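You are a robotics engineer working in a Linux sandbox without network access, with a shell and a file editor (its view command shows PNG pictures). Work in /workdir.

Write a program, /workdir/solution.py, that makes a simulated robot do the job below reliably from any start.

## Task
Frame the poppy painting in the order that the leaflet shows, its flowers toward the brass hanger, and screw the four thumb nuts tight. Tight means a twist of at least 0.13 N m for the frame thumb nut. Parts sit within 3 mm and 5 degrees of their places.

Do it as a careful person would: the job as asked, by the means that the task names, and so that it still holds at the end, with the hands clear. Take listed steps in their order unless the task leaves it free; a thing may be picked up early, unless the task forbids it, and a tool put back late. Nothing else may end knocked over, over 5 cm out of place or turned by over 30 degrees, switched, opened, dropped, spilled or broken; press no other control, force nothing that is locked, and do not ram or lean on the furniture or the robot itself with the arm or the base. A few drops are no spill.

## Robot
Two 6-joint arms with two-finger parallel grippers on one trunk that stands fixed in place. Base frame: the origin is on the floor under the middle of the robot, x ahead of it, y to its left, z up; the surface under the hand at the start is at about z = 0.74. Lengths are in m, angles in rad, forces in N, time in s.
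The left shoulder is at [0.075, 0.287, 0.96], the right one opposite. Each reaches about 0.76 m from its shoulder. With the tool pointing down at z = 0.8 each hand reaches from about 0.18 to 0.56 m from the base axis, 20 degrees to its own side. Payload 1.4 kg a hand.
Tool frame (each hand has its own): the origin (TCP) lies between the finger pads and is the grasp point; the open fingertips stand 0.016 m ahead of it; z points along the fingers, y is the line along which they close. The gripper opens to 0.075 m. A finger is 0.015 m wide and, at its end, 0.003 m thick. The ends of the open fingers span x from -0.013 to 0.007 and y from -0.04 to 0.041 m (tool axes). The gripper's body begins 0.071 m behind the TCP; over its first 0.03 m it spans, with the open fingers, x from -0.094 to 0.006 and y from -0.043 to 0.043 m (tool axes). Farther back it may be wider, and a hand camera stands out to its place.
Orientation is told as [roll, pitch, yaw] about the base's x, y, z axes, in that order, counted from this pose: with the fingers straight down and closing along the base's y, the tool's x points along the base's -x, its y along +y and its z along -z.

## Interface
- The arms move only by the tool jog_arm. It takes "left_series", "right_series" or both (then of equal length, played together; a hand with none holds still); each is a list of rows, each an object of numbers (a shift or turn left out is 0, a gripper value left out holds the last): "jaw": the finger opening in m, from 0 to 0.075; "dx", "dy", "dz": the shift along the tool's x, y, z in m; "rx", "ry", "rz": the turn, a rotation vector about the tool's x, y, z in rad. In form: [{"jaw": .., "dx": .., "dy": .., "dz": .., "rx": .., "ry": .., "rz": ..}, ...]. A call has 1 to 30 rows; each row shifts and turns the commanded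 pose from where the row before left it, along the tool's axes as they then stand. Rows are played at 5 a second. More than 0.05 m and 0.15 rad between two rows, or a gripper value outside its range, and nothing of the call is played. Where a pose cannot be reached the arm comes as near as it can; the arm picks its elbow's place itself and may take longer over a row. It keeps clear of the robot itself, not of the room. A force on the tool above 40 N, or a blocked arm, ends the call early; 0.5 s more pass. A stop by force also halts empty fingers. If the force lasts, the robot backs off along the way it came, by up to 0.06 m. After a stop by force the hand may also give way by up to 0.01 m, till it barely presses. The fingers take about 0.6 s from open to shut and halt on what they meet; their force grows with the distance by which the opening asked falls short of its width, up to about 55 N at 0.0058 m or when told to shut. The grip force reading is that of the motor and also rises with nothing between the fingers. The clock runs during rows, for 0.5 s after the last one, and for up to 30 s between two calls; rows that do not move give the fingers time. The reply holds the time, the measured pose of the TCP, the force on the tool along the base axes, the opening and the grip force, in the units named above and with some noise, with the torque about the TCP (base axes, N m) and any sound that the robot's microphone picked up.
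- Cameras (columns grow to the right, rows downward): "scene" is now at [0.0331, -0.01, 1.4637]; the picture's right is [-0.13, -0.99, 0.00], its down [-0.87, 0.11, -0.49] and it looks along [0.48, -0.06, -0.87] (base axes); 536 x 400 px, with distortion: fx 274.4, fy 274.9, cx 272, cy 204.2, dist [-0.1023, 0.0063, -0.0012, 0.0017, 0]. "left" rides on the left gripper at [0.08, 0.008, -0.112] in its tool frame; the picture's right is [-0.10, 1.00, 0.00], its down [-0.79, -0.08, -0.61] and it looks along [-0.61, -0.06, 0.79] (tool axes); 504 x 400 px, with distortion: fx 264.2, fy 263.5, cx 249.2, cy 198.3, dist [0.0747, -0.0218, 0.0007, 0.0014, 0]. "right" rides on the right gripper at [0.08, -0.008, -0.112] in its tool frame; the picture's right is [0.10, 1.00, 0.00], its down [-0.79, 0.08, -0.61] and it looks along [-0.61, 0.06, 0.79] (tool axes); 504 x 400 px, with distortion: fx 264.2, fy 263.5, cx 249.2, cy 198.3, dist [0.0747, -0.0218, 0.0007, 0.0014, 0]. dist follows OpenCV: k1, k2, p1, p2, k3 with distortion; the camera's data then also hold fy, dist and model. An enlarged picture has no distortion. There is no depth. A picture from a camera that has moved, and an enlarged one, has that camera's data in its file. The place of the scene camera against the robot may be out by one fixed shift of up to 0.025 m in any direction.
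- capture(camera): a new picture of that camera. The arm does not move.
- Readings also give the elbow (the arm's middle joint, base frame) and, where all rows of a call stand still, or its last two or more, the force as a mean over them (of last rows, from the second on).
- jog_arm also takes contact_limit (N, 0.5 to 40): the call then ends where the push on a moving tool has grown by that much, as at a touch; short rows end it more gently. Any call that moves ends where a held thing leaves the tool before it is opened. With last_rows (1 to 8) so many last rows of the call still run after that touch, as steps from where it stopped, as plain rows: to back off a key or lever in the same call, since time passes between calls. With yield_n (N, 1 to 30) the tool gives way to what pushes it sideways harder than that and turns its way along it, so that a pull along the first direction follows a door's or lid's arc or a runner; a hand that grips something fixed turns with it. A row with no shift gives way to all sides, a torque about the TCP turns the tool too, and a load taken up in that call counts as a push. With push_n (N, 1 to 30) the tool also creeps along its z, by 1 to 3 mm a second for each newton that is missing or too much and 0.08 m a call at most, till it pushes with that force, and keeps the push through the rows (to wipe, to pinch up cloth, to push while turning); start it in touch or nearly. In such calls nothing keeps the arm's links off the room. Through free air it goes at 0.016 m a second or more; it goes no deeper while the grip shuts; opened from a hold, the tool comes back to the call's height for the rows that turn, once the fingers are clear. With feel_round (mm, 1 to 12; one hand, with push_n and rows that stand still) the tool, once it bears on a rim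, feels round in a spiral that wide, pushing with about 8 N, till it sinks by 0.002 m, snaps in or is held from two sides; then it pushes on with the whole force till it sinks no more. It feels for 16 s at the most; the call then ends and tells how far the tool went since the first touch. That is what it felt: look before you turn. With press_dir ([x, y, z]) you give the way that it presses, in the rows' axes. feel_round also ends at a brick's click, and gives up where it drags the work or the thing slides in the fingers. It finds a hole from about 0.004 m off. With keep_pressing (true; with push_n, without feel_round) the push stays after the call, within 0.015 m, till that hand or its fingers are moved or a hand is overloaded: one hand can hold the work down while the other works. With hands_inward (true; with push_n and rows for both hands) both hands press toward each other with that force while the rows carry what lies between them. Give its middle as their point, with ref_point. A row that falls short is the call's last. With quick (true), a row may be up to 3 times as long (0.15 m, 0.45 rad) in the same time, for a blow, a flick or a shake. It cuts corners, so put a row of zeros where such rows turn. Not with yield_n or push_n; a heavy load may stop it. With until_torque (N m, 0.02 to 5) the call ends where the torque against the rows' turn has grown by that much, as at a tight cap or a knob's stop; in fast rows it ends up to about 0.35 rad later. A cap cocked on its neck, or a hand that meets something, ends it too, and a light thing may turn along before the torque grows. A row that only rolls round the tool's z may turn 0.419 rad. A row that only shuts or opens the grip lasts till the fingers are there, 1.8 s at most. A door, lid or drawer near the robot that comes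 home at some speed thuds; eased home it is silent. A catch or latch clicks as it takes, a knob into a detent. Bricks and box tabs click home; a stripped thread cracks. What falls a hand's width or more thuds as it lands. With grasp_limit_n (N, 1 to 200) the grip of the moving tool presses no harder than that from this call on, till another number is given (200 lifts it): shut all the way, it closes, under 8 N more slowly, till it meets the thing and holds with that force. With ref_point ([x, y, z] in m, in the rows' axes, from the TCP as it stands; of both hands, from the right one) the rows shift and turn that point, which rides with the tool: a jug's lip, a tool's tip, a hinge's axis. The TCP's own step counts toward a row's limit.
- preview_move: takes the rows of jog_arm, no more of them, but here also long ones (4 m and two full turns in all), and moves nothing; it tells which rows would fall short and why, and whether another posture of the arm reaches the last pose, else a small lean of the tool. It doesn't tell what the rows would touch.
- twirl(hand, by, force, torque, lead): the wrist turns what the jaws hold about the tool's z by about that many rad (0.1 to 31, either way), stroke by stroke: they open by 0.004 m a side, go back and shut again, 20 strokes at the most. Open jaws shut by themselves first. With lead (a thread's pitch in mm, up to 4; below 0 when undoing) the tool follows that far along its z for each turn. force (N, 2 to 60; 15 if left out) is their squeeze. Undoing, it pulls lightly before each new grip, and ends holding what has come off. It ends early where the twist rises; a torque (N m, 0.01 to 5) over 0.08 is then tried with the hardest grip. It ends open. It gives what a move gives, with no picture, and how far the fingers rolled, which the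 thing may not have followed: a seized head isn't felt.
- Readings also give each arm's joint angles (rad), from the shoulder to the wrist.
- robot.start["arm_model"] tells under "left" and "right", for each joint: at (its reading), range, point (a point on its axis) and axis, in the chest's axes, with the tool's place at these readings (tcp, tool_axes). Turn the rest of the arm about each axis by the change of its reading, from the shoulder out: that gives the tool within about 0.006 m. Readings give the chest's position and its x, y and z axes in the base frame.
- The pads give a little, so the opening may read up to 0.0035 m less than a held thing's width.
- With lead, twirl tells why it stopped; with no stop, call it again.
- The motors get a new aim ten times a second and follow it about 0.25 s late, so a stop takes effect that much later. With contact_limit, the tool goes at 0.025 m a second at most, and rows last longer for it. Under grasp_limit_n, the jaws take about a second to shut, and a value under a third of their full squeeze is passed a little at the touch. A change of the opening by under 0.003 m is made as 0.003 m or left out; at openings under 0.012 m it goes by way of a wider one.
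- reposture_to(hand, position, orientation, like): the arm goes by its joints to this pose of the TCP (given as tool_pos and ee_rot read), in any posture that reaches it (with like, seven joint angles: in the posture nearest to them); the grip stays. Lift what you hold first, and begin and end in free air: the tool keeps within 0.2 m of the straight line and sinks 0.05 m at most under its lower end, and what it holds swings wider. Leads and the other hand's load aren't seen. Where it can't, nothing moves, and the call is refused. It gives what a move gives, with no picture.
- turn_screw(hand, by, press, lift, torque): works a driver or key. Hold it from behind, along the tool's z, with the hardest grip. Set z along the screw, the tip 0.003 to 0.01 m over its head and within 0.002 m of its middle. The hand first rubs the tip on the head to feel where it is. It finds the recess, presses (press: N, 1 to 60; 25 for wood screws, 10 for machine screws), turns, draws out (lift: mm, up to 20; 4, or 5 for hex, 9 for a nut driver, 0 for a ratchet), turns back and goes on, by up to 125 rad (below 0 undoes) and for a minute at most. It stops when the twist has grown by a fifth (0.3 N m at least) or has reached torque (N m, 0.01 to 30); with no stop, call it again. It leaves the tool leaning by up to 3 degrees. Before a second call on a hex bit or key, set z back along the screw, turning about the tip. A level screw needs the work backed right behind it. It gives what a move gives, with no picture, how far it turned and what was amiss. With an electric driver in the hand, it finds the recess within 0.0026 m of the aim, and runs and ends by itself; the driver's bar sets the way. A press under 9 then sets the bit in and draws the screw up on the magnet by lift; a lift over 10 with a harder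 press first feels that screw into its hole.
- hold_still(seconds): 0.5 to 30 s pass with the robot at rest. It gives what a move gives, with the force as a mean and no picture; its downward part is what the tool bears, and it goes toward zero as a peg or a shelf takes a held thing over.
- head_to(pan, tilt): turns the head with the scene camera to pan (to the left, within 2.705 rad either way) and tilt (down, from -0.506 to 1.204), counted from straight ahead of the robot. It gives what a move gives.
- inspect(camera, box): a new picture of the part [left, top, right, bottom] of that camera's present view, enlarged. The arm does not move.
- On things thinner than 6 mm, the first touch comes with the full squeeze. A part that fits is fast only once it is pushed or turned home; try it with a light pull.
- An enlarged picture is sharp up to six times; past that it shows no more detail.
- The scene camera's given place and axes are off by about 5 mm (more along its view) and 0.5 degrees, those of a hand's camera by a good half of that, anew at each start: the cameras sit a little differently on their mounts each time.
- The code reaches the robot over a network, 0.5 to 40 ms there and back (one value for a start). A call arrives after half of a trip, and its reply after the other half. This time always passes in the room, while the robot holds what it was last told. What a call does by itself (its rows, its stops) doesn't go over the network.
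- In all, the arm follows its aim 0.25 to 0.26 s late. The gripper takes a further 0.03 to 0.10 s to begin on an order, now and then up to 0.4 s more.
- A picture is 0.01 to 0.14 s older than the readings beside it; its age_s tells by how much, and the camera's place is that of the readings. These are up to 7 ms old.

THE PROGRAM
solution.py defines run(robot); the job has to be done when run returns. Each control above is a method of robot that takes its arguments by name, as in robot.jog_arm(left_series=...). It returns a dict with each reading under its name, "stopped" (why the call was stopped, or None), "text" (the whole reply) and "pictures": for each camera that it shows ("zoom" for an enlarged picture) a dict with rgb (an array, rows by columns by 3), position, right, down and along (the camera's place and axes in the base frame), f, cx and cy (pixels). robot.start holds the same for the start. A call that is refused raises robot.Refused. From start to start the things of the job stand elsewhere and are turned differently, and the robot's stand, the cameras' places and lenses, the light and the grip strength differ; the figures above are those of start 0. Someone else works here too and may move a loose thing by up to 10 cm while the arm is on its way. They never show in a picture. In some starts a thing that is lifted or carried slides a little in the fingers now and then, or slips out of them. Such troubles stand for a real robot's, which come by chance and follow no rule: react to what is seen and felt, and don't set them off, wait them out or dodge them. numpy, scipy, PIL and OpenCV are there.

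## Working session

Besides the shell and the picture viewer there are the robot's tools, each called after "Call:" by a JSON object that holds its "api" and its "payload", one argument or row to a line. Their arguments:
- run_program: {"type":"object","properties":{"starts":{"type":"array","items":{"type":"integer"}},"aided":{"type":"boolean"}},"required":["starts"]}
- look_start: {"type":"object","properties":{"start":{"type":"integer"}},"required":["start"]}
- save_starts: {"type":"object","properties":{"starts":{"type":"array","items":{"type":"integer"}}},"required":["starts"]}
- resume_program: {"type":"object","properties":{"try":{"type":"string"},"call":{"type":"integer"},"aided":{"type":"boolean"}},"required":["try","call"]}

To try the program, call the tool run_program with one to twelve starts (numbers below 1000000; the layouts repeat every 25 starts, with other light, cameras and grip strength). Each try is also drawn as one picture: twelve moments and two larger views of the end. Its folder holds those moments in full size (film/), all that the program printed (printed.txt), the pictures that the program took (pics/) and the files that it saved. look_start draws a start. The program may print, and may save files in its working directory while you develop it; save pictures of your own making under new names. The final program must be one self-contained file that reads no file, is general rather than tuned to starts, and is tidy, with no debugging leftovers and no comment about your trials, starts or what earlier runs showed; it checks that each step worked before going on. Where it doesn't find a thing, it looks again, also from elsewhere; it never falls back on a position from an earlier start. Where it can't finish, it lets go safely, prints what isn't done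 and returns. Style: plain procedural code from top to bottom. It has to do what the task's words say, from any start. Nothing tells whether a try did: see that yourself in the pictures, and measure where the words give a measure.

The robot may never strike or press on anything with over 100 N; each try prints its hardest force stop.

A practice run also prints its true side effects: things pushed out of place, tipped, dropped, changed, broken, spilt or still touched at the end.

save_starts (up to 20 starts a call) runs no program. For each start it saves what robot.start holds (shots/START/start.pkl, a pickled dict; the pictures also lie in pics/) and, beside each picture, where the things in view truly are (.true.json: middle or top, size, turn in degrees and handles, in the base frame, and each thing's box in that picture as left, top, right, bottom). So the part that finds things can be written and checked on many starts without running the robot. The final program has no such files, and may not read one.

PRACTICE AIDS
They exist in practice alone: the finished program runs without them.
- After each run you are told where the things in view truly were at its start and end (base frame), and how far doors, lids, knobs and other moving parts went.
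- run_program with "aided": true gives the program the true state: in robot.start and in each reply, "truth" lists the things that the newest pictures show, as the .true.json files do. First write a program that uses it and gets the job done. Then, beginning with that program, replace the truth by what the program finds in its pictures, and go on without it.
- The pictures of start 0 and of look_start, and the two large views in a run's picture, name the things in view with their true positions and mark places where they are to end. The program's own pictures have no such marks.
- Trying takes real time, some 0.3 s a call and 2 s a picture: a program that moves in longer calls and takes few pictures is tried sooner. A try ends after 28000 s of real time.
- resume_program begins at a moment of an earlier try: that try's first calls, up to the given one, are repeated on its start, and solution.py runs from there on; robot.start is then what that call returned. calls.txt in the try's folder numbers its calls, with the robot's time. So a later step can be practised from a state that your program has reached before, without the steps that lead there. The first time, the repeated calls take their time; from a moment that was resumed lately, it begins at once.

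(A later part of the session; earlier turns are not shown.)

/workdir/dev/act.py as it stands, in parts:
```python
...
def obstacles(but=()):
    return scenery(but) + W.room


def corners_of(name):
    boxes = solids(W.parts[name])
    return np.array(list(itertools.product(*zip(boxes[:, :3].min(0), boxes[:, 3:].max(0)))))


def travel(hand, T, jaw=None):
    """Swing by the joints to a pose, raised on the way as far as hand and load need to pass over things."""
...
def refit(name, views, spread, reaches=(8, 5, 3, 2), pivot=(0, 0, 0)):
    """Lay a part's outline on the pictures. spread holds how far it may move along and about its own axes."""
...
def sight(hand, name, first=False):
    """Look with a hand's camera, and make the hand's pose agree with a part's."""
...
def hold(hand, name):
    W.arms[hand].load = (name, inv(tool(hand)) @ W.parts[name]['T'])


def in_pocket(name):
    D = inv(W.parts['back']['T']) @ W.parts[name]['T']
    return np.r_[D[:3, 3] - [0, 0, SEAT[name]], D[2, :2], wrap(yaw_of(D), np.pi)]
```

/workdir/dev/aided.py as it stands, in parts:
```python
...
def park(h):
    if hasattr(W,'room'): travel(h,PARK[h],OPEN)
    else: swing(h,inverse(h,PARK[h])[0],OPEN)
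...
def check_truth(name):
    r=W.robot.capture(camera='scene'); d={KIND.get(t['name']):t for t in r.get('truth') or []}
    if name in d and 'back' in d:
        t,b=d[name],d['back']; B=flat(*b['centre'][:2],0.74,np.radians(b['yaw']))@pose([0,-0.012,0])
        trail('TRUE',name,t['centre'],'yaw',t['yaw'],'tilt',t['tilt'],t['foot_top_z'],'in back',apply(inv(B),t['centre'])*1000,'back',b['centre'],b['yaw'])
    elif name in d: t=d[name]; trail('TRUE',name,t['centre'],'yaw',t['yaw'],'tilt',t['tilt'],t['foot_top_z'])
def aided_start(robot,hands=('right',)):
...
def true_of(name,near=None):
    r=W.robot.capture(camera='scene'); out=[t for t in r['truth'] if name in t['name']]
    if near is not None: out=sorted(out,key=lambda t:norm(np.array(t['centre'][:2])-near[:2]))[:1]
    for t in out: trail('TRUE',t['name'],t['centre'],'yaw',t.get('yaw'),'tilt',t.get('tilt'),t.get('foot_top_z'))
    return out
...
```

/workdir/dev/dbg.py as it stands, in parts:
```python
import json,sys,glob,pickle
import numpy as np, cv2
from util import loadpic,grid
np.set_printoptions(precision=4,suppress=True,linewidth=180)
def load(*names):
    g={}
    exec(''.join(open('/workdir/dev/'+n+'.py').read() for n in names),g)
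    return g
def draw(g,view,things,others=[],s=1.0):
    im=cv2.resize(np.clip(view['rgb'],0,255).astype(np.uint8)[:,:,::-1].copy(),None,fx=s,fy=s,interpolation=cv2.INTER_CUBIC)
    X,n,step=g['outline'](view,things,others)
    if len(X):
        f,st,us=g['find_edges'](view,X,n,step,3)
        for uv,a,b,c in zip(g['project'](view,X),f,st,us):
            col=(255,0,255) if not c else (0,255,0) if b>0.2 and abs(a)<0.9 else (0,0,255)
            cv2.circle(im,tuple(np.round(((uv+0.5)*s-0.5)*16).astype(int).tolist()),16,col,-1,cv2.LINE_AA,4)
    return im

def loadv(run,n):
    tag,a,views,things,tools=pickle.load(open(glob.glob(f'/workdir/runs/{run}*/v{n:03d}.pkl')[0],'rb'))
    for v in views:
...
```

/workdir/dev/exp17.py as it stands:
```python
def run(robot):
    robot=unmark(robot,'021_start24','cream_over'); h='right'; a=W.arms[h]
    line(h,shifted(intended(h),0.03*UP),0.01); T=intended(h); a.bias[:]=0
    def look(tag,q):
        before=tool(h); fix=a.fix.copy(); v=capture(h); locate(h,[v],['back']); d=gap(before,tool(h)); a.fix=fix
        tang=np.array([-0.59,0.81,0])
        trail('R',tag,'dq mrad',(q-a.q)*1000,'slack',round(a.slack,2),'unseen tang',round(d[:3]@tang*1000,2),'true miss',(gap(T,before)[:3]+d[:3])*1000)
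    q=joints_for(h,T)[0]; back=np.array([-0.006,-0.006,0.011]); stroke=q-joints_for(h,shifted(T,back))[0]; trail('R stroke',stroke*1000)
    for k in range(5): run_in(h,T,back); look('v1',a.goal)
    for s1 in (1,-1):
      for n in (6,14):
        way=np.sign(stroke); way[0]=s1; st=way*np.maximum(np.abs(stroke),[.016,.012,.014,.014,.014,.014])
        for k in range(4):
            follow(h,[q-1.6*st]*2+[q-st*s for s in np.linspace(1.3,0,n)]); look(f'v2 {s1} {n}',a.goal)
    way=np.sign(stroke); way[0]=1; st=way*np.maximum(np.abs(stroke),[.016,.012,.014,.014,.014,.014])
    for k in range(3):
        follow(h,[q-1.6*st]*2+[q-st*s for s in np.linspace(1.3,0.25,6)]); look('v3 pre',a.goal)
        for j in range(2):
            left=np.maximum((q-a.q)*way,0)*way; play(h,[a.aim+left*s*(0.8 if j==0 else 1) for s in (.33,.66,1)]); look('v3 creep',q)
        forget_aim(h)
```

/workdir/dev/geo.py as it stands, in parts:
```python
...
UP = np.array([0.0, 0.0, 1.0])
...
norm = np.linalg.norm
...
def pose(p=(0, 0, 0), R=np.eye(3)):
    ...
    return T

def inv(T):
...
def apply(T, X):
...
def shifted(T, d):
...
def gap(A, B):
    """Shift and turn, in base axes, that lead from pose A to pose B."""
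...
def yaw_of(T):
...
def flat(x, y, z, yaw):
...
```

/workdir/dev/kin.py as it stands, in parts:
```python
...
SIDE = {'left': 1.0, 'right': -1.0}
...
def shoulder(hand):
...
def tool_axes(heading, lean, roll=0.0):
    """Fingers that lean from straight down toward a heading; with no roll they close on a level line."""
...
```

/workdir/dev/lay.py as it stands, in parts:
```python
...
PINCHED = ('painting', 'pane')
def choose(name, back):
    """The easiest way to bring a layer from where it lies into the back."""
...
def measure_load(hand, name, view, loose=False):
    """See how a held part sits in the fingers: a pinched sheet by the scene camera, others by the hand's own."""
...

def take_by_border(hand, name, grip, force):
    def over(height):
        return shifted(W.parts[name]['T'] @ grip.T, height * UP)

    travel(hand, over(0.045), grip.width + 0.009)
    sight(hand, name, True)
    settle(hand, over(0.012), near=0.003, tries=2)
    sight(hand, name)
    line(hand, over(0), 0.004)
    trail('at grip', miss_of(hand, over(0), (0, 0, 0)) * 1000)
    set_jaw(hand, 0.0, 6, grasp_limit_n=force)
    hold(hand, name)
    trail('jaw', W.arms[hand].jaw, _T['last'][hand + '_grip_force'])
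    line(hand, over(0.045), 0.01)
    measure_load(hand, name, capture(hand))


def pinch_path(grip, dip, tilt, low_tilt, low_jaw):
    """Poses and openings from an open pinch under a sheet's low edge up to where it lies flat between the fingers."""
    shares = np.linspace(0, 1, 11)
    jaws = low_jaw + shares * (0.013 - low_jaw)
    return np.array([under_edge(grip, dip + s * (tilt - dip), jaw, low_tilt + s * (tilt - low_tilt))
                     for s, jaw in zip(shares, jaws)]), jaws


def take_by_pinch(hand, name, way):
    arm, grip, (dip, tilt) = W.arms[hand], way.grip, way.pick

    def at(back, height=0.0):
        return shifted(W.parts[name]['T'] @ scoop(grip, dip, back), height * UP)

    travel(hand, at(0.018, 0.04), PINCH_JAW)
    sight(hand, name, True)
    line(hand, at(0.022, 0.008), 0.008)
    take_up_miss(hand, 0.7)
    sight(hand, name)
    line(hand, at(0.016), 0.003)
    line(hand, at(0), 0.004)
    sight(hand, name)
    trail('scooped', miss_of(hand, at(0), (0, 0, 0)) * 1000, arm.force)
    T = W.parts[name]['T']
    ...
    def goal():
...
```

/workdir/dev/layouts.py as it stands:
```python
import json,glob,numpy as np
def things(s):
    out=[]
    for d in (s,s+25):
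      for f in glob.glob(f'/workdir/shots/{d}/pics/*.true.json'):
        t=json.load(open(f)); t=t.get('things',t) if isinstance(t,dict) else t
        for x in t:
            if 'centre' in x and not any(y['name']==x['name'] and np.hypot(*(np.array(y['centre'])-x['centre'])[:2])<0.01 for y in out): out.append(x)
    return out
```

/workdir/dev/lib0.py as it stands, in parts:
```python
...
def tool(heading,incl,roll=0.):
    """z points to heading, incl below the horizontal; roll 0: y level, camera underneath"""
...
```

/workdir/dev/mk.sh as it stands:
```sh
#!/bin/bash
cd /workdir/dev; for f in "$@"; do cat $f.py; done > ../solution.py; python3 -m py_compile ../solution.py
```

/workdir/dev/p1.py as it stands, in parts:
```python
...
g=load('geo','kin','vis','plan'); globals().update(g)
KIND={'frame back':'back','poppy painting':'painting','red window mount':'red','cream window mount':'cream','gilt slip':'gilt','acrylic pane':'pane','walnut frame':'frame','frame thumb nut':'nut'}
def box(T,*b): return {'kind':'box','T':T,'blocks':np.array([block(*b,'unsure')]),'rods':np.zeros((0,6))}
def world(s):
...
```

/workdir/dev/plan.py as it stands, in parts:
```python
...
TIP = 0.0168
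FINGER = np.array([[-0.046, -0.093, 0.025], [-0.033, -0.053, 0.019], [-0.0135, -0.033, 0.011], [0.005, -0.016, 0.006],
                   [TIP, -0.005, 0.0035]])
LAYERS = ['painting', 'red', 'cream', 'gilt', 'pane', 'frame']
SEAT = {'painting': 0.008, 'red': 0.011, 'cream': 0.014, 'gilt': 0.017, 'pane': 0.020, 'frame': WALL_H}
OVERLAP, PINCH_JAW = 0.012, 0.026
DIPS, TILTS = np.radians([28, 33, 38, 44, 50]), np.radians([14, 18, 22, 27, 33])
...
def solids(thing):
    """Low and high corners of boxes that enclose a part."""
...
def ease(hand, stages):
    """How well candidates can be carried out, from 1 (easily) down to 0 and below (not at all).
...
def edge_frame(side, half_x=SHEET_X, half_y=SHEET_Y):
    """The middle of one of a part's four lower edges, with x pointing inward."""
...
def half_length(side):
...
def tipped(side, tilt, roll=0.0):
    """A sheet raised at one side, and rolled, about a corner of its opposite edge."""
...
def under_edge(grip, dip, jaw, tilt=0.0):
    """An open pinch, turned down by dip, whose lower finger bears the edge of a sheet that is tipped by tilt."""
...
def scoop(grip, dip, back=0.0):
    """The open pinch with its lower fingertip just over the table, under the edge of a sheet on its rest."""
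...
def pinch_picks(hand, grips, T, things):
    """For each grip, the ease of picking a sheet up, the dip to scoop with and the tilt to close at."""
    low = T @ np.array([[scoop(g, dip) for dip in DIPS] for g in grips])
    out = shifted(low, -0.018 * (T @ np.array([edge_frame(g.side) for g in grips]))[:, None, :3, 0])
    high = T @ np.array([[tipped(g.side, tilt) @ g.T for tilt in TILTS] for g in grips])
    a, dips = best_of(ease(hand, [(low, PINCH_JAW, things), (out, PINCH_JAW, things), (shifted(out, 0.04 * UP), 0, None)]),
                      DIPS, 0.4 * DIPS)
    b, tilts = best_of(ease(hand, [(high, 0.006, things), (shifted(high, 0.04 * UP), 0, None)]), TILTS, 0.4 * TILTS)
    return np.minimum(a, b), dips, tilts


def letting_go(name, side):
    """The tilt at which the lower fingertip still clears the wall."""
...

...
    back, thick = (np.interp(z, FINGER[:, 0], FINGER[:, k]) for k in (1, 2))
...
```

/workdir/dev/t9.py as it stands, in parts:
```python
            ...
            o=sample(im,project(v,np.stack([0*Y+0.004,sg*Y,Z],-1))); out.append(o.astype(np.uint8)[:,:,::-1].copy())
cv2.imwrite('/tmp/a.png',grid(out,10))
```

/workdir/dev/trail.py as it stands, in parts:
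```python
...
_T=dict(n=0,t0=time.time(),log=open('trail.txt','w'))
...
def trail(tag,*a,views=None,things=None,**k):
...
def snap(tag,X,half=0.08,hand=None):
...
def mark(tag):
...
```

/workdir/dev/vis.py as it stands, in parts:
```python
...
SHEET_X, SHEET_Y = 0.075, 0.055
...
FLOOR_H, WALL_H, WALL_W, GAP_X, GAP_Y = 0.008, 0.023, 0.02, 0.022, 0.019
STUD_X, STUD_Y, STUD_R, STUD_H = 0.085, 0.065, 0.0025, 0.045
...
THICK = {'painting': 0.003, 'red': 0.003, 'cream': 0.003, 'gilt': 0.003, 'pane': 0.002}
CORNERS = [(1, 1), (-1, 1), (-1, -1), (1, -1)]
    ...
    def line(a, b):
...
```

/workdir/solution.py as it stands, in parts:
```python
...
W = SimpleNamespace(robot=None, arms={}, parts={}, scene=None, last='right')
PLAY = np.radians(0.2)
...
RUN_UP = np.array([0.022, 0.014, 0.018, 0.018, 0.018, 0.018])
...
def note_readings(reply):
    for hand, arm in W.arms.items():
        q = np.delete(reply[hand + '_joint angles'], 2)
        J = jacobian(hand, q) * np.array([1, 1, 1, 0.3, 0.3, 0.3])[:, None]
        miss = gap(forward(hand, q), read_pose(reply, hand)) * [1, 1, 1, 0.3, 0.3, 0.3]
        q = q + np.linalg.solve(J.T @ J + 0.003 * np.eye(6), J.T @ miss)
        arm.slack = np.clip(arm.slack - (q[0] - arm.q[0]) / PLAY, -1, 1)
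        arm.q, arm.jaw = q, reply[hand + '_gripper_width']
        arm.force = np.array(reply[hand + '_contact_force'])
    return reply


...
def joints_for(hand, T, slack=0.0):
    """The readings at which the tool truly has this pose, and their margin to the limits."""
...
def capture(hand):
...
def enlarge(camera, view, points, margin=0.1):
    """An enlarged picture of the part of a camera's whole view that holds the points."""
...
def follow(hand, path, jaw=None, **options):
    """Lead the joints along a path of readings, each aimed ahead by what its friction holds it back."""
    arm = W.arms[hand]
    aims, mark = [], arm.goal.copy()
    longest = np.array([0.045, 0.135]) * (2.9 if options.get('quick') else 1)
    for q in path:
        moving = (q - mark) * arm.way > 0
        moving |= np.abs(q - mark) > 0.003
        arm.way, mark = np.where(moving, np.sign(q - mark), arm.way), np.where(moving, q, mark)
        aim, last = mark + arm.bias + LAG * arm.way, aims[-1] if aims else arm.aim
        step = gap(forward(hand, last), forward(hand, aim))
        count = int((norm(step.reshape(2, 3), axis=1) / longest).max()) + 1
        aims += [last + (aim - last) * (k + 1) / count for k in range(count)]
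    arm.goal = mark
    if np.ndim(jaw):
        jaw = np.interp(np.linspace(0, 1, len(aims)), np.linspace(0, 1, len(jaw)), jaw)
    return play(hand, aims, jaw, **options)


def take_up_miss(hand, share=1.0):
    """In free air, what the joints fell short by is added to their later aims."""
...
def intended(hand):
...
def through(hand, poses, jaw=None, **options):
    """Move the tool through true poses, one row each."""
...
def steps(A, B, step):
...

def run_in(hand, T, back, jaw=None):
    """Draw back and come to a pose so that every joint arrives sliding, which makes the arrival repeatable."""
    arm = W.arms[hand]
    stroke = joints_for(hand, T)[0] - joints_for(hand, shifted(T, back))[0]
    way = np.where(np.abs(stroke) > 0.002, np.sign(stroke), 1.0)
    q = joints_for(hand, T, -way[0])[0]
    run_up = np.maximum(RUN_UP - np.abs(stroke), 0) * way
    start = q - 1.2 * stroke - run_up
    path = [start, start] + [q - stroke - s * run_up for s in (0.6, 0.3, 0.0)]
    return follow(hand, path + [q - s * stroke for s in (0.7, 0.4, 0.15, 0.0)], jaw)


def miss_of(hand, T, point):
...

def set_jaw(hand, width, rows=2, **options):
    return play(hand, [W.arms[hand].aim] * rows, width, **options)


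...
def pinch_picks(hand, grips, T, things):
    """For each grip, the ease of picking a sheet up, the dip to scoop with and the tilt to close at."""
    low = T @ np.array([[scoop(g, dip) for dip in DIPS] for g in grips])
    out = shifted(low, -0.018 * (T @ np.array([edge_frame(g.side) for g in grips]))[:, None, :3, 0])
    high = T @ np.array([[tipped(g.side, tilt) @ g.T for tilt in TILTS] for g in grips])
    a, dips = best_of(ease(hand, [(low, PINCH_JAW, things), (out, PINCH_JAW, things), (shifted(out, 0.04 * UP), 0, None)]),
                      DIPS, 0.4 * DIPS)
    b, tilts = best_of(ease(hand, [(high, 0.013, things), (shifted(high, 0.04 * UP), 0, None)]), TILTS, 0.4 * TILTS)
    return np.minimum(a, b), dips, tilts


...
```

View /workdir/start0/pics/000_scene.png

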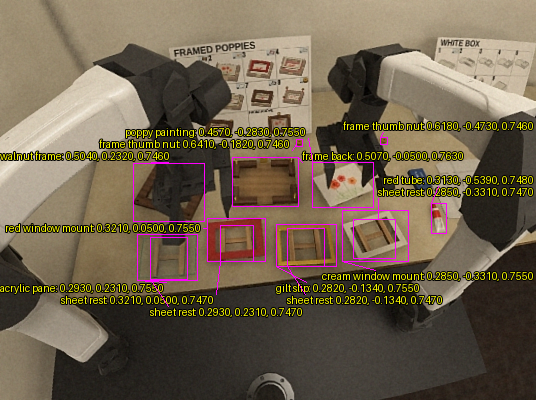

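```bash
cd /workdir/dev && cat > p2.py <<'E'
from p1 import *
for s in range(25):
    P=world(s); B=P['back']['T']
    st=apply(B,[[i*STUD_X,j*STUD_Y,0] for i,j in CORNERS])
    d=lambda p,h: norm(p[:2]-shoulder(h)[:2])
    nuts=sorted([t['T'][:3,3] for n,t in P.items() if n.startswith('nut')],key=lambda p:d(p,'right'))
    print(f"{s:2d} back {B[0,3]:.2f} {B[1,3]:5.2f} {np.degrees(yaw_of(B)):5.0f} pnt {P['painting']['T'][0,3]:.2f} {P['painting']['T'][1,3]:5.2f} {np.degrees(yaw_of(P['painting']['T'])):5.0f} studs R",' '.join(f'{d(p,"right"):.2f}' for p in st),'best',' '.join(f'{min(d(p,"right"),d(p,"left")):.2f}' for p in st),'nuts',' '.join(f'({p[0]:.2f},{p[1]:.2f}){d(p,"right"):.3f}' for p in nuts))
E
python3 p2.py
cat > p3.py <<'E'
from p1 import *
import cv2
ims=[]
for s in range(25):
    P=world(s); im=np.full((260,400,3),255,np.uint8)
    f=lambda X:np.stack([(0.55-X[...,1])*300,(0.9-X[...,0])*300],-1).astype(np.int32)
    for h in SIDE:
        cv2.circle(im,tuple(f(shoulder(h)).tolist()),int(.53*300),(220,220,220),1)
    for n,t in P.items():
        col={'back':(0,0,0),'painting':(255,0,255),'frame':(0,80,160),'red':(0,0,255),'pane':(0,160,0),'gilt':(0,190,220),'cream':(160,160,160)}.get(n,(200,120,0))
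        for b in solids(t)[:2 if n=='back' else 9]:
            cv2.polylines(im,[f(apply(t['T'],[[b[0],b[1],0],[b[3],b[1],0],[b[3],b[4],0],[b[0],b[4],0]]))],True,col,1)
        if n=='painting': cv2.line(im,*[tuple(p.tolist()) for p in f(apply(t['T'],[[0,0,0],[0,.07,0]]))],col,2)
    for t in things(s):
        if t['name'] not in KIND and 'rest' not in t['name']: cv2.circle(im,tuple(f(np.array(t['centre'])).tolist()),6,(0,200,0),-1)
    cv2.putText(im,str(s),(40,20),0,.6,(0,0,0),2); ims.append(im[:230])
cv2.imwrite('/tmp/a.png',np.vstack([np.hstack(ims[i:i+5]) for i in range(0,25,5)]))
E
python3 p3.py
```

```text
 0 back 0.50 -0.05   -95 pnt 0.46 -0.28   -73 studs R 0.52 0.61 0.51 0.40 best 0.52 0.57 0.46 0.40 nuts (0.60,-0.32)0.537 (0.62,-0.47)0.584 (0.64,-0.18)0.593 (0.72,-0.36)0.658
 1 back 0.42  0.13   -96 pnt 0.44 -0.13   -88 studs R 0.54 0.67 0.60 0.45 best 0.49 0.44 0.31 0.38 nuts (0.32,-0.18)0.287 (0.38,-0.32)0.322 (0.45,-0.02)0.479 (0.55,-0.23)0.492
 2 back 0.49 -0.04    86 pnt 0.47 -0.28  -102 studs R 0.52 0.41 0.52 0.61 best 0.45 0.41 0.52 0.57 nuts (0.22,-0.29)0.160 (0.45,-0.49)0.439 (0.57,-0.40)0.516 (0.60,-0.23)0.540
 3 back 0.50  0.08  -136 pnt 0.51 -0.16  -116 studs R 0.51 0.68 0.67 0.50 best 0.51 0.58 0.47 0.41 nuts (0.33,-0.31)0.274 (0.48,-0.30)0.425 (0.55,-0.34)0.490 (0.62,-0.17)0.578
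 4 back 0.53  0.13   -91 pnt 0.52 -0.19   -80 studs R 0.63 0.74 0.66 0.53 best 0.59 0.54 0.41 0.47 nuts (0.34,-0.34)0.278 (0.57,-0.30)0.507 (0.59,-0.06)0.581 (0.64,-0.07)0.621
 5 back 0.51  0.10   -96 pnt 0.49 -0.17   -89 studs R 0.59 0.71 0.63 0.50 best 0.58 0.54 0.41 0.46 nuts (0.49,-0.38)0.433 (0.53,-0.30)0.467 (0.61,-0.25)0.555 (0.60,-0.04)0.598
 6 back 0.58 -0.05   -91 pnt 0.59 -0.26   -91 studs R 0.60 0.67 0.56 0.48 best 0.60 0.64 0.53 0.48 nuts (0.46,-0.44)0.427 (0.49,-0.27)0.430 (0.51,-0.46)0.474 (0.68,-0.24)0.620
 7 back 0.62  0.08    78 pnt 0.65 -0.16   -88 studs R 0.70 0.57 0.67 0.79 best 0.53 0.56 0.67 0.66 nuts (0.32,-0.29)0.258 (0.52,-0.25)0.465 (0.56,-0.42)0.513 (0.75,-0.30)0.687
 8 back 0.52 -0.03  -101 pnt 0.56 -0.26  -119 studs R 0.54 0.64 0.55 0.43 best 0.54 0.60 0.48 0.43 nuts (0.44,-0.23)0.388 (0.45,-0.46)0.424 (0.53,-0.45)0.490 (0.71,-0.31)0.649
 9 back 0.44  0.11   -98 pnt 0.41 -0.14  -111 studs R 0.53 0.66 0.60 0.45 best 0.51 0.47 0.34 0.40 nuts (0.35,-0.31)0.286 (0.54,-0.27)0.483 (0.52,-0.09)0.505 (0.58,-0.38)0.531
10 back 0.58 -0.02   162 pnt 0.55 -0.26   -90 studs R 0.48 0.61 0.69 0.59 best 0.48 0.61 0.68 0.51 nuts (0.46,-0.25)0.401 (0.51,-0.40)0.463 (0.56,-0.40)0.511 (0.66,-0.18)0.613
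11 back 0.59 -0.01   172 pnt 0.59 -0.31   -96 studs R 0.50 0.64 0.71 0.58 best 0.50 0.64 0.68 0.51 nuts (0.50,-0.37)0.442 (0.51,-0.44)0.476 (0.57,-0.20)0.524 (0.71,-0.53)0.688
12 back 0.54  0.06   -84 pnt 0.59 -0.15   -96 studs R 0.62 0.70 0.60 0.50 best 0.62 0.55 0.43 0.50 nuts (0.39,-0.34)0.331 (0.55,-0.32)0.485 (0.66,-0.36)0.604 (0.73,-0.25)0.672
13 back 0.48 -0.03   -89 pnt 0.48 -0.25   -88 studs R 0.52 0.60 0.50 0.40 best 0.52 0.55 0.44 0.40 nuts (0.39,-0.28)0.330 (0.56,-0.39)0.505 (0.64,-0.36)0.583 (0.68,-0.29)0.618
14 back 0.51 -0.05   -92 pnt 0.51 -0.28  -102 studs R 0.53 0.61 0.51 0.41 best 0.53 0.58 0.46 0.41 nuts (0.27,-0.35)0.214 (0.27,-0.17)0.248 (0.56,-0.40)0.510 (0.69,-0.41)0.643
15 back 0.59  0.10  -163 pnt 0.61 -0.15   -95 studs R 0.56 0.73 0.77 0.61 best 0.55 0.68 0.61 0.46 nuts (0.48,-0.22)0.426 (0.50,-0.27)0.437 (0.55,-0.29)0.485 (0.57,-0.36)0.512
16 back 0.50 -0.03   -18 pnt 0.51 -0.30   -97 studs R 0.63 0.53 0.42 0.54 best 0.62 0.45 0.42 0.54 nuts (0.41,-0.31)0.353 (0.41,-0.42)0.376 (0.45,-0.47)0.424 (0.47,-0.52)0.464
17 back 0.50  0.11   -72 pnt 0.48 -0.14   -90 studs R 0.63 0.70 0.59 0.51 best 0.58 0.48 0.37 0.50 nuts (0.27,-0.12)0.280 (0.41,-0.35)0.350 (0.58,-0.04)0.577 (0.66,-0.28)0.596
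18 back 0.47 -0.04   -93 pnt 0.53 -0.29   -88 studs R 0.50 0.58 0.49 0.38 best 0.50 0.54 0.43 0.38 nuts (0.43,-0.18)0.388 (0.49,-0.44)0.452 (0.55,-0.43)0.510 (0.62,-0.26)0.559
19 back 0.56  0.08   112 pnt 0.55 -0.17   -58 studs R 0.59 0.54 0.67 0.71 best 0.44 0.54 0.65 0.54 nuts (0.28,-0.22)0.235 (0.42,-0.36)0.364 (0.57,-0.35)0.516 (0.77,-0.29)0.707
20 back 0.51  0.09   -92 pnt 0.59 -0.11   -99 studs R 0.59 0.70 0.61 0.49 best 0.59 0.53 0.40 0.48 nuts (0.46,-0.10)0.441 (0.53,-0.33)0.468 (0.54,-0.24)0.479 (0.60,-0.29)0.542
21 back 0.41  0.02   -89 pnt 0.41 -0.19  -103 studs R 0.48 0.58 0.49 0.37 best 0.48 0.46 0.35 0.37 nuts (0.33,-0.42)0.300 (0.44,-0.34)0.380 (0.57,-0.05)0.568 (0.65,-0.28)0.593
22 back 0.47 -0.05   -98 pnt 0.55 -0.30  -110 studs R 0.49 0.58 0.49 0.37 best 0.49 0.56 0.44 0.37 nuts (0.41,-0.45)0.380 (0.44,-0.23)0.383 (0.42,-0.50)0.411 (0.48,-0.51)0.464
23 back 0.47  0.13    65 pnt 0.42 -0.09   -80 studs R 0.66 0.50 0.54 0.70 best 0.39 0.38 0.51 0.51 nuts (0.42,-0.24)0.367 (0.48,-0.23)0.422 (0.56,-0.17)0.516 (0.55,-0.05)0.550
24 back 0.48 -0.02   -89 pnt 0.52 -0.28   -91 studs R 0.53 0.61 0.51 0.41 best 0.53 0.54 0.43 0.41 nuts (0.44,-0.40)0.393 (0.53,-0.40)0.475 (0.57,-0.17)0.527 (0.63,-0.00)0.645
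```

View /tmp/a.png

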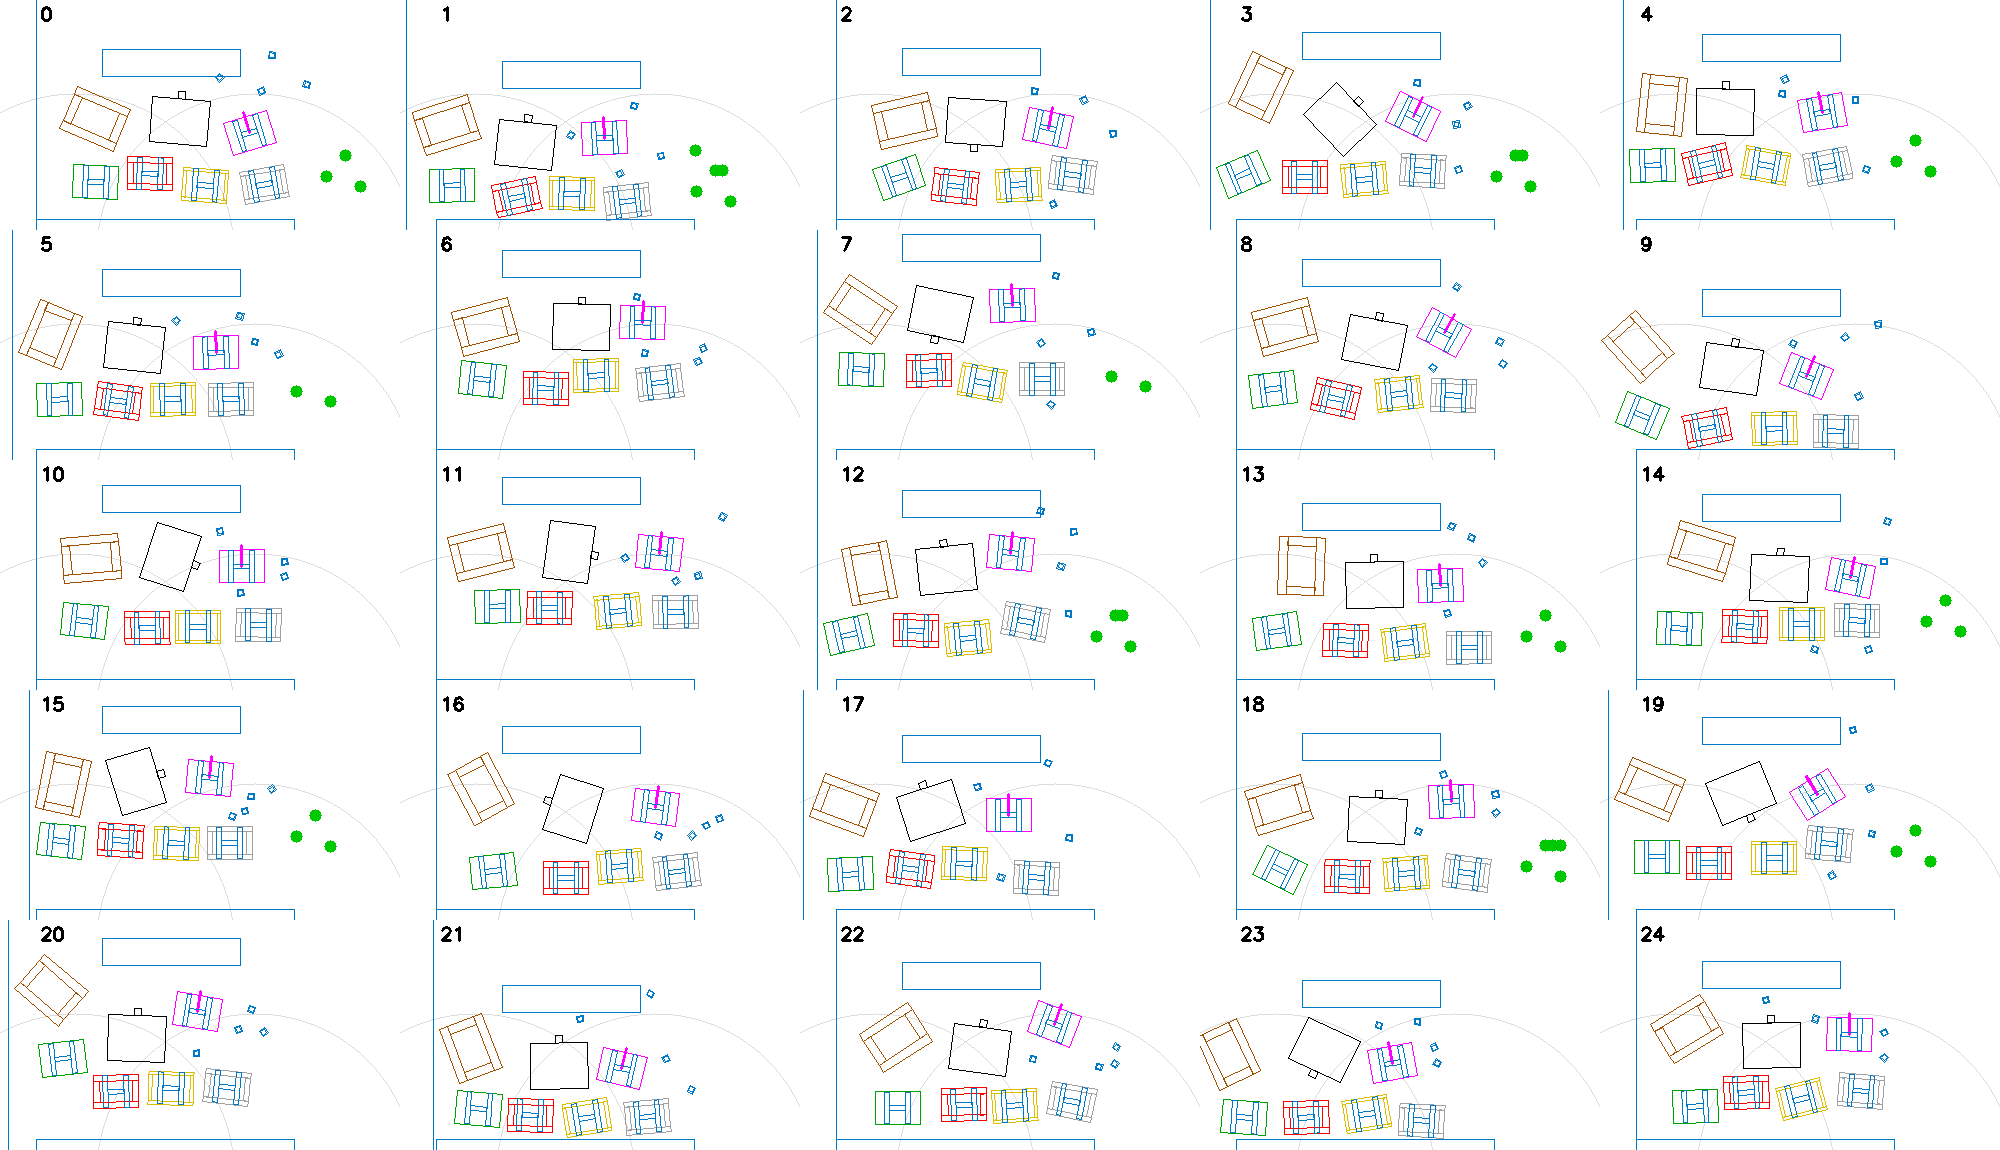

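```bash
cd /workdir/dev && python3 - <<'E'
import re
s=open('ctl.py').read()
s=s.replace("""        arm.slack = np.clip(arm.slack - (q[0] - arm.q[0]) / PLAY, -1, 1)
""","")
s=s.replace("""    arm.goal = mark
    if np.ndim(jaw):""","""    arm.goal, arm.slack = mark, -arm.way[0]
    if np.ndim(jaw):""")
a=s.index('def run_in'); b=s.index('def set_jaw')
s=s[:a]+'''def miss_of(hand, T, point=(0, 0, 0)):
    now = tool(hand)
    return np.r_[apply(T, point) - apply(now, point), gap(now, T)[3:]]


def settle(hand, goal, back, near_enough, look=None, tries=5):
    """Come to goal() from the side of back, look, and come again with a better aim until near_enough().

    Every joint arrives sliding, and the same way each time, which makes the arrival repeatable.
    """
    arm = W.arms[hand]
    stroke = joints_for(hand, goal())[0] - joints_for(hand, shifted(goal(), back))[0]
    way = np.where(np.abs(stroke) > 0.002, np.sign(stroke), np.where(arm.way < 0, -1.0, 1.0))
    run_up = np.maximum(RUN_UP - np.abs(stroke), 0) * way
    q = joints_for(hand, goal(), -way[0])[0]
    for attempt in range(tries):
        path = [q - s * stroke for s in (0.5, 1.0) if attempt]
        path += [q - stroke - s * run_up for s in (1.0, 1.0, 0.6, 0.3, 0.0)]
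        count = 4 + int(norm(back) / 0.008)
        if follow(hand, path + [q - stroke * (1 - (k + 1) / count) ** 1.4 for k in range(count)]):
            return False
        if look:
            look()
        done = near_enough()
        if done:
            break
        q = q + (0.6 if attempt else 1.0) * (joints_for(hand, goal(), -way[0])[0] - arm.q)
    take_up_miss(hand)
    return done


'''+s[b:]
open('ctl.py','w').write(s)

s=open('plan.py').read()
s=s.replace("(high, 0.013, things), (shifted(high, 0.04 * UP), 0, None)]), TILTS, 0.4 * TILTS)","(high, 0.006, things), (shifted(high, 0.04 * UP), 0, None)]), TILTS, 0.4 * TILTS)")
s+='''

def pushes(side, spot, start):
    """Shut fingers in a gap of the wall, start outside the pocket: tool poses in the back's axes, and their awkwardness."""
    z = np.arange(TIP, -0.006, -0.001)
    back, thick = (np.interp(z, FINGER[:, 0], FINGER[:, k]) for k in (1, 2))
    tips = np.vstack([np.column_stack([x + 0 * z, s * thick, z]) for x in (back, 0.006) for s in (1, -1)])
    poses, costs = [], []
    for heading, lean in itertools.product(np.arange(24) * np.pi / 12, (0.0, 0.2, 0.4, 0.6, 0.75)):
        R = tool_axes(heading, lean)
        X = tips @ R.T
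        height = X[:, 2] - X[:, 2].min()
        lead = X[height < 0.006][X[height < 0.006, 0].argmax()]
        poses.append(pose([-start - lead[0], spot - X[height < 0.006, 1].mean(), WALL_H - 0.004 - X[:, 2].min()], R))
        costs.append(100 * (lead[0] - X[height < 0.002, 0].max()) + 0.2 * abs(lean - 0.3))
    return edge_frame(side) @ np.array(poses), np.array(costs)
'''
open('plan.py','w').write(s)

s=open('lay.py').read()
a=s.index('def take_by_border')
s=s[:a]+'''def take_by_border(hand, name, grip, force):
    """Take a part by its border from above and raise it. Returns whether it is held."""
    arm = W.arms[hand]

    def over(height=0.014):
        return shifted(W.parts[name]['T'] @ grip.T, height * UP)

    travel(hand, over(0.045), grip.width + 0.009)
    sight(hand, name, True)
    settle(hand, over, 0.02 * UP, lambda: norm(miss_of(hand, over())[:2]) < 0.002, lambda: sight(hand, name), 3)
    line(hand, over(0), 0.004)
    trail('at grip', miss_of(hand, over(0)) * 1000)
    set_jaw(hand, 0.0, 6, grasp_limit_n=force)
    trail('jaw', arm.jaw, _T['last'][hand + '_grip_force'])
    hold(hand, name)
    line(hand, over(0.045), 0.01)
    measure_load(hand, name, capture(hand))
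    return abs(arm.jaw - grip.width) < 0.004


def pinch_path(grip, dips, jaws, tilts, count=11):
    """Poses in a sheet's axes, and openings, with the lower finger under the sheet's edge; each goes from .. to."""
    rows = np.column_stack([np.linspace(*span, count) for span in (dips, jaws, tilts)])
    return np.array([under_edge(grip, *row) for row in rows]), rows[:, 1]


def take_by_pinch(hand, name, way):
    """Reach under a sheet's edge, nip it lightly, tip it up until it lies flat between the fingers and lift it."""
    arm, grip, (dip, tilt) = W.arms[hand], way.grip, way.pick

    def at(back, height=0.0):
        return shifted(W.parts[name]['T'] @ scoop(grip, dip, back), height * UP)

    travel(hand, at(0.018, 0.04), PINCH_JAW)
    sight(hand, name, True)
    line(hand, at(0.022, 0.008), 0.008)
    take_up_miss(hand, 0.7)
    sight(hand, name)
    line(hand, at(0.016), 0.003)
    line(hand, at(0), 0.004)
    sight(hand, name)
    trail('scooped', miss_of(hand, at(0)) * 1000, arm.force)
    T, nip = W.parts[name]['T'], OVERLAP * np.tan(dip) + THICK[name]
    through(hand, steps(intended(hand), T @ under_edge(grip, dip, nip), 0.0015), [PINCH_JAW, nip + 0.003], grasp_limit_n=5)
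    set_jaw(hand, 0.0, 6)
    trail('nipped', arm.jaw, nip, _T['last'][hand + '_grip_force'], arm.force); check_truth(name)
    poses = T @ pinch_path(grip, (dip, tilt), (nip, THICK[name]), (0.0, tilt))[0]
    if through(hand, poses):
        line(hand, poses[-1], 0.005)
    set_jaw(hand, 0.0, 4, grasp_limit_n=30)
    trail('closed', arm.jaw, _T['last'][hand + '_grip_force'], arm.force); check_truth(name)
    arm.load = (name, inv(grip.T))
    line(hand, shifted(intended(hand), 0.035 * UP), 0.01)
    measure_load(hand, name, None)
    trail('load', gap(np.eye(4), grip.T @ arm.load[1]) * 1000); true_of('rest', T[:3, 3])
    return arm.jaw > 0.0005


def holding_at(hand, T):
    """The tool's pose that puts the held part at a pose in the back's axes."""
    return W.parts['back']['T'] @ T @ inv(W.arms[hand].load[1])


def come_over(hand, name, T, point, back, near):
    """Bring the held part to a pose in the back's axes, until the cameras show a point of it near its goal."""
    arm = W.arms[hand]

    def near_enough():
        miss = miss_of(hand, holding_at(hand, T), apply(arm.load[1], point))
        trail('over', name, miss * 1000)
        return norm(miss[:3] * [1, 1, 0.4]) + 0.06 * abs(miss[5]) < near

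    travel(hand, shifted(holding_at(hand, T), (STUD_H + 0.025 - apply(T, point)[2]) * UP))
    measure_load(hand, name, sight(hand, 'back', True)[0])
    return settle(hand, lambda: holding_at(hand, T), W.parts['back']['T'][:3, :3] @ back, near_enough,
                  lambda: measure_load(hand, name, sight(hand, 'back')[0]), 6)


def lay_in(hand, name, way):
    """Dip one corner of a sheet into the pocket, slide it to the side wall, push its edge to the far wall and let go."""
    arm, side = W.arms[hand], way.grip.side
    edge = edge_frame(side)
    tilt = way.place[1] if name in PINCHED else 0.0055 / half_length(side)
    sign = -1 if (inv(edge) @ way.grip.T)[1, 0] > 0 else 1
    roll, low = sign * 0.005 / half_length(side + 1), max(SEAT[name] - 0.0015, WALL_H - 0.007)
    corner = apply(edge, [2 * half_length(side), -sign * half_length(side + 1), 0])
    axes = (way.seat @ edge)[:3, :3] * [1, -sign, 1]

    def sheet(ahead, aside, height, tilt=tilt, roll=0.0):
        return shifted(way.seat @ tipped(side, tilt, roll), axes @ [ahead, aside, height - SEAT[name]])

    come_over(hand, name, sheet(-0.003, -0.002, WALL_H + 0.004, roll=roll), corner, axes @ [0, -0.002, 0.022], 0.0018)
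    mark(name + '_over')
    marks = [sheet(-0.003, -0.002, low, roll=roll), sheet(-0.003, 0.002, low, roll=roll), sheet(-0.002, 0.0015, low),
             sheet(0.0035, 0.001, low)]
    marks.append(sheet(0.0035, 0.001, SEAT[name] - 0.0005) if name in PINCHED else sheet(0.0035, 0.001, SEAT[name] + 0.003, 0))
    for T in marks:
        line(hand, holding_at(hand, T), 0.002)
        trail('step', (apply(inv(W.parts['back']['T']) @ W.parts[name]['T'], corner) - apply(way.seat, corner)) @ axes * 1000, arm.force)
        check_truth(name)
    W.parts['back']['T'] = W.parts['back']['T'] @ pose(axes @ [0.0025, 0.0005, 0])
    if name in PINCHED:
        poses, jaws = pinch_path(way.grip, (tilt, way.place[0]), (0.013, 0.02), (tilt, letting_go(name, side)))
        poses = W.parts['back']['T'] @ shifted(way.seat @ poses, 0.001 * axes[:, 0]) @ inv(arm.load[1] @ way.grip.T)
        set_jaw(hand, 0.013, 3)
        arm.load = None
        through(hand, poses[1:], jaws[1:])
        check_truth(name)
        line(hand, poses[-1] @ pose([0, 0, -0.022]), 0.003)
    else:
        set_jaw(hand, way.grip.width + 0.007, 3)
        arm.load = None
    W.parts[name]['T'] = W.parts['back']['T'] @ way.seat
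    line(hand, shifted(intended(hand), 0.04 * UP), 0.012)


def lay_on(hand, name, way):
    """Lower the frame over the studs."""
    arm = W.arms[hand]
    for attempt in range(5):
        come_over(hand, name, shifted(way.seat, (STUD_H + 0.003 - WALL_H) * UP), np.zeros(3), 0.015 * UP, 0.0009)
        mark(name + '_over')
        line(hand, shifted(intended(hand), (W.parts['back']['T'][2, 3] + STUD_H - 0.008 - W.parts[name]['T'][2, 3]) * UP), 0.002)
        trail('down', in_pocket(name) * 1000, arm.force); check_truth(name)
        measure_load(hand, name, sight(hand, 'back')[0])
        tops = apply(inv(W.parts['back']['T']) @ W.parts[name]['T'], [[i * STUD_X, j * STUD_Y, 0] for i, j in CORNERS])[:, 2]
        trail('tops', tops * 1000)
        if tops.max() < STUD_H - 0.002:
            break
        line(hand, shifted(intended(hand), 0.03 * UP), 0.006)
    line(hand, shifted(intended(hand), (W.parts['back']['T'][2, 3] + WALL_H - 0.001 - W.parts[name]['T'][2, 3]) * UP), 0.003)
    trail('down', in_pocket(name) * 1000, arm.force); check_truth(name)
    set_jaw(hand, way.grip.width + 0.007, 3)
    arm.load = None
    W.parts[name]['T'] = W.parts['back']['T'] @ way.seat
    line(hand, shifted(intended(hand), 0.05 * UP), 0.012)


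def overhang(name):
    """For each side of the pocket, how far a sheet reaches over its wall and how high it lies there, at both ends."""
    D = inv(W.parts['back']['T']) @ W.parts[name]['T']
    X = apply(D, [[i * SHEET_X, j * SHEET_Y, 0] for i, j in CORNERS])
    ends = [apply(inv(edge_frame(side)), X) for side in range(4)]
    ends = np.array([sorted(e[np.argsort(e[:, 0])[:2]].tolist(), key=lambda p: p[1]) for e in ends])
    return -ends[..., 0] - 0.001, ends[..., 2] - SEAT[name]


def inspect_seat(hand, name):
    views = sight(hand, 'back')
    views.append(enlarge(hand, views[0], apply(W.parts['back']['T'], corners_of('back')), 0))
    refit('back', views, [0.002, 0.002, 0, 0, 0, 0.02])
    refit(name, views, [0.002, 0.002, 0.003, 0.05, 0.05, 0.02], (10, 6, 3, 2))
    over, high = overhang(name)
    trail('SEAT', name, in_pocket(name) * 1000, 'over', over.mean(1) * 1000, 'high', high.mean(1) * 1000)
    check_truth(name)
    snap('seat', W.parts['back']['T'][:3, 3], 0.085)
    return high.max() < 0.6 * (WALL_H - SEAT[name])


def nudge(name):
    """Push a sheet that lies on a wall into the pocket, through that wall's gap. Returns the hand that did it."""
    over, high = overhang(name)
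    side = int((over.mean(1) + 0.3 * high.mean(1)).argmax())
    start = max(over[side].max(), 0) + 0.006
    poses, costs = pushes(side, 0.006 * np.sign(over[side, 1] - over[side, 0]), start)
    inward, things = edge_frame(side)[:3, 0], obstacles(LAYERS[:LAYERS.index(name) + 1])
    stages = [(W.parts['back']['T'] @ shifted(poses, d), 0, things) for d in (0 * UP, (start + 0.003) * inward, 0.04 * UP)]
    scores = {hand: ease(hand, stages) - costs + 0.2 * (hand == W.last) for hand in SIDE}
    hand = max(scores, key=lambda hand: scores[hand].max())
    T = poses[scores[hand].argmax()]
    trail('NUDGE', name, hand, side, start, scores[hand].max())

    def at(ahead, height):
        return W.parts['back']['T'] @ shifted(T, ahead * inward + height * UP)

    use(hand)
    travel(hand, at(0, 0.04), 0.0)
    sight(hand, 'back', True)
    settle(hand, lambda: at(0, 0.012), 0.02 * UP, lambda: norm(miss_of(hand, at(0, 0.012))[:3]) < 0.002,
           lambda: sight(hand, 'back'), 3)
    line(hand, at(0, 0), 0.004)
    line(hand, at(start + 0.0025, 0), 0.002)
    line(hand, at(start - 0.005, 0), 0.003)
    line(hand, at(start - 0.005, 0.05), 0.012)
    D = inv(W.parts['back']['T']) @ W.parts[name]['T']
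    W.parts[name]['T'] = W.parts['back']['T'] @ flat(0, 0, SEAT[name], np.round(yaw_of(D) / np.pi) * np.pi)
    return hand


def use(hand):
    if hand != W.last:
        park(W.last)
    W.last = hand
'''
open('lay.py','w').write(s)
open('exp18.py','w').write('''def run(robot):
    aided_start(robot,('left','right')); mark('cal')
    for name in LAYERS:
        way=choose(name,W.parts['back']['T']); h=way.hand
        trail('WAY',name,h,way.ease,way.grip.side,np.degrees(way.pick+way.place),way.grip.cost)
        use(h)
        ok=take_by_pinch(h,name,way) if name in PINCHED else take_by_border(h,name,way.grip,40 if name=='frame' else 12)
        trail('HELD',ok)
        (lay_on if name=='frame' else lay_in)(h,name,way); mark(name+'_laid')
        for k in range(4):
            if inspect_seat(h,name) or name=='frame': break
            h=nudge(name)
        D=inv(W.parts['back']['T'])@W.parts[name]['T']
        W.parts[name]['T']=W.parts['back']['T']@way.seat
        mark(name)
    park(W.last); mark('stack')
''')
E
./mk.sh geo kin vis ctl plan act lay trail aided exp18
```

```text
(no output)
```

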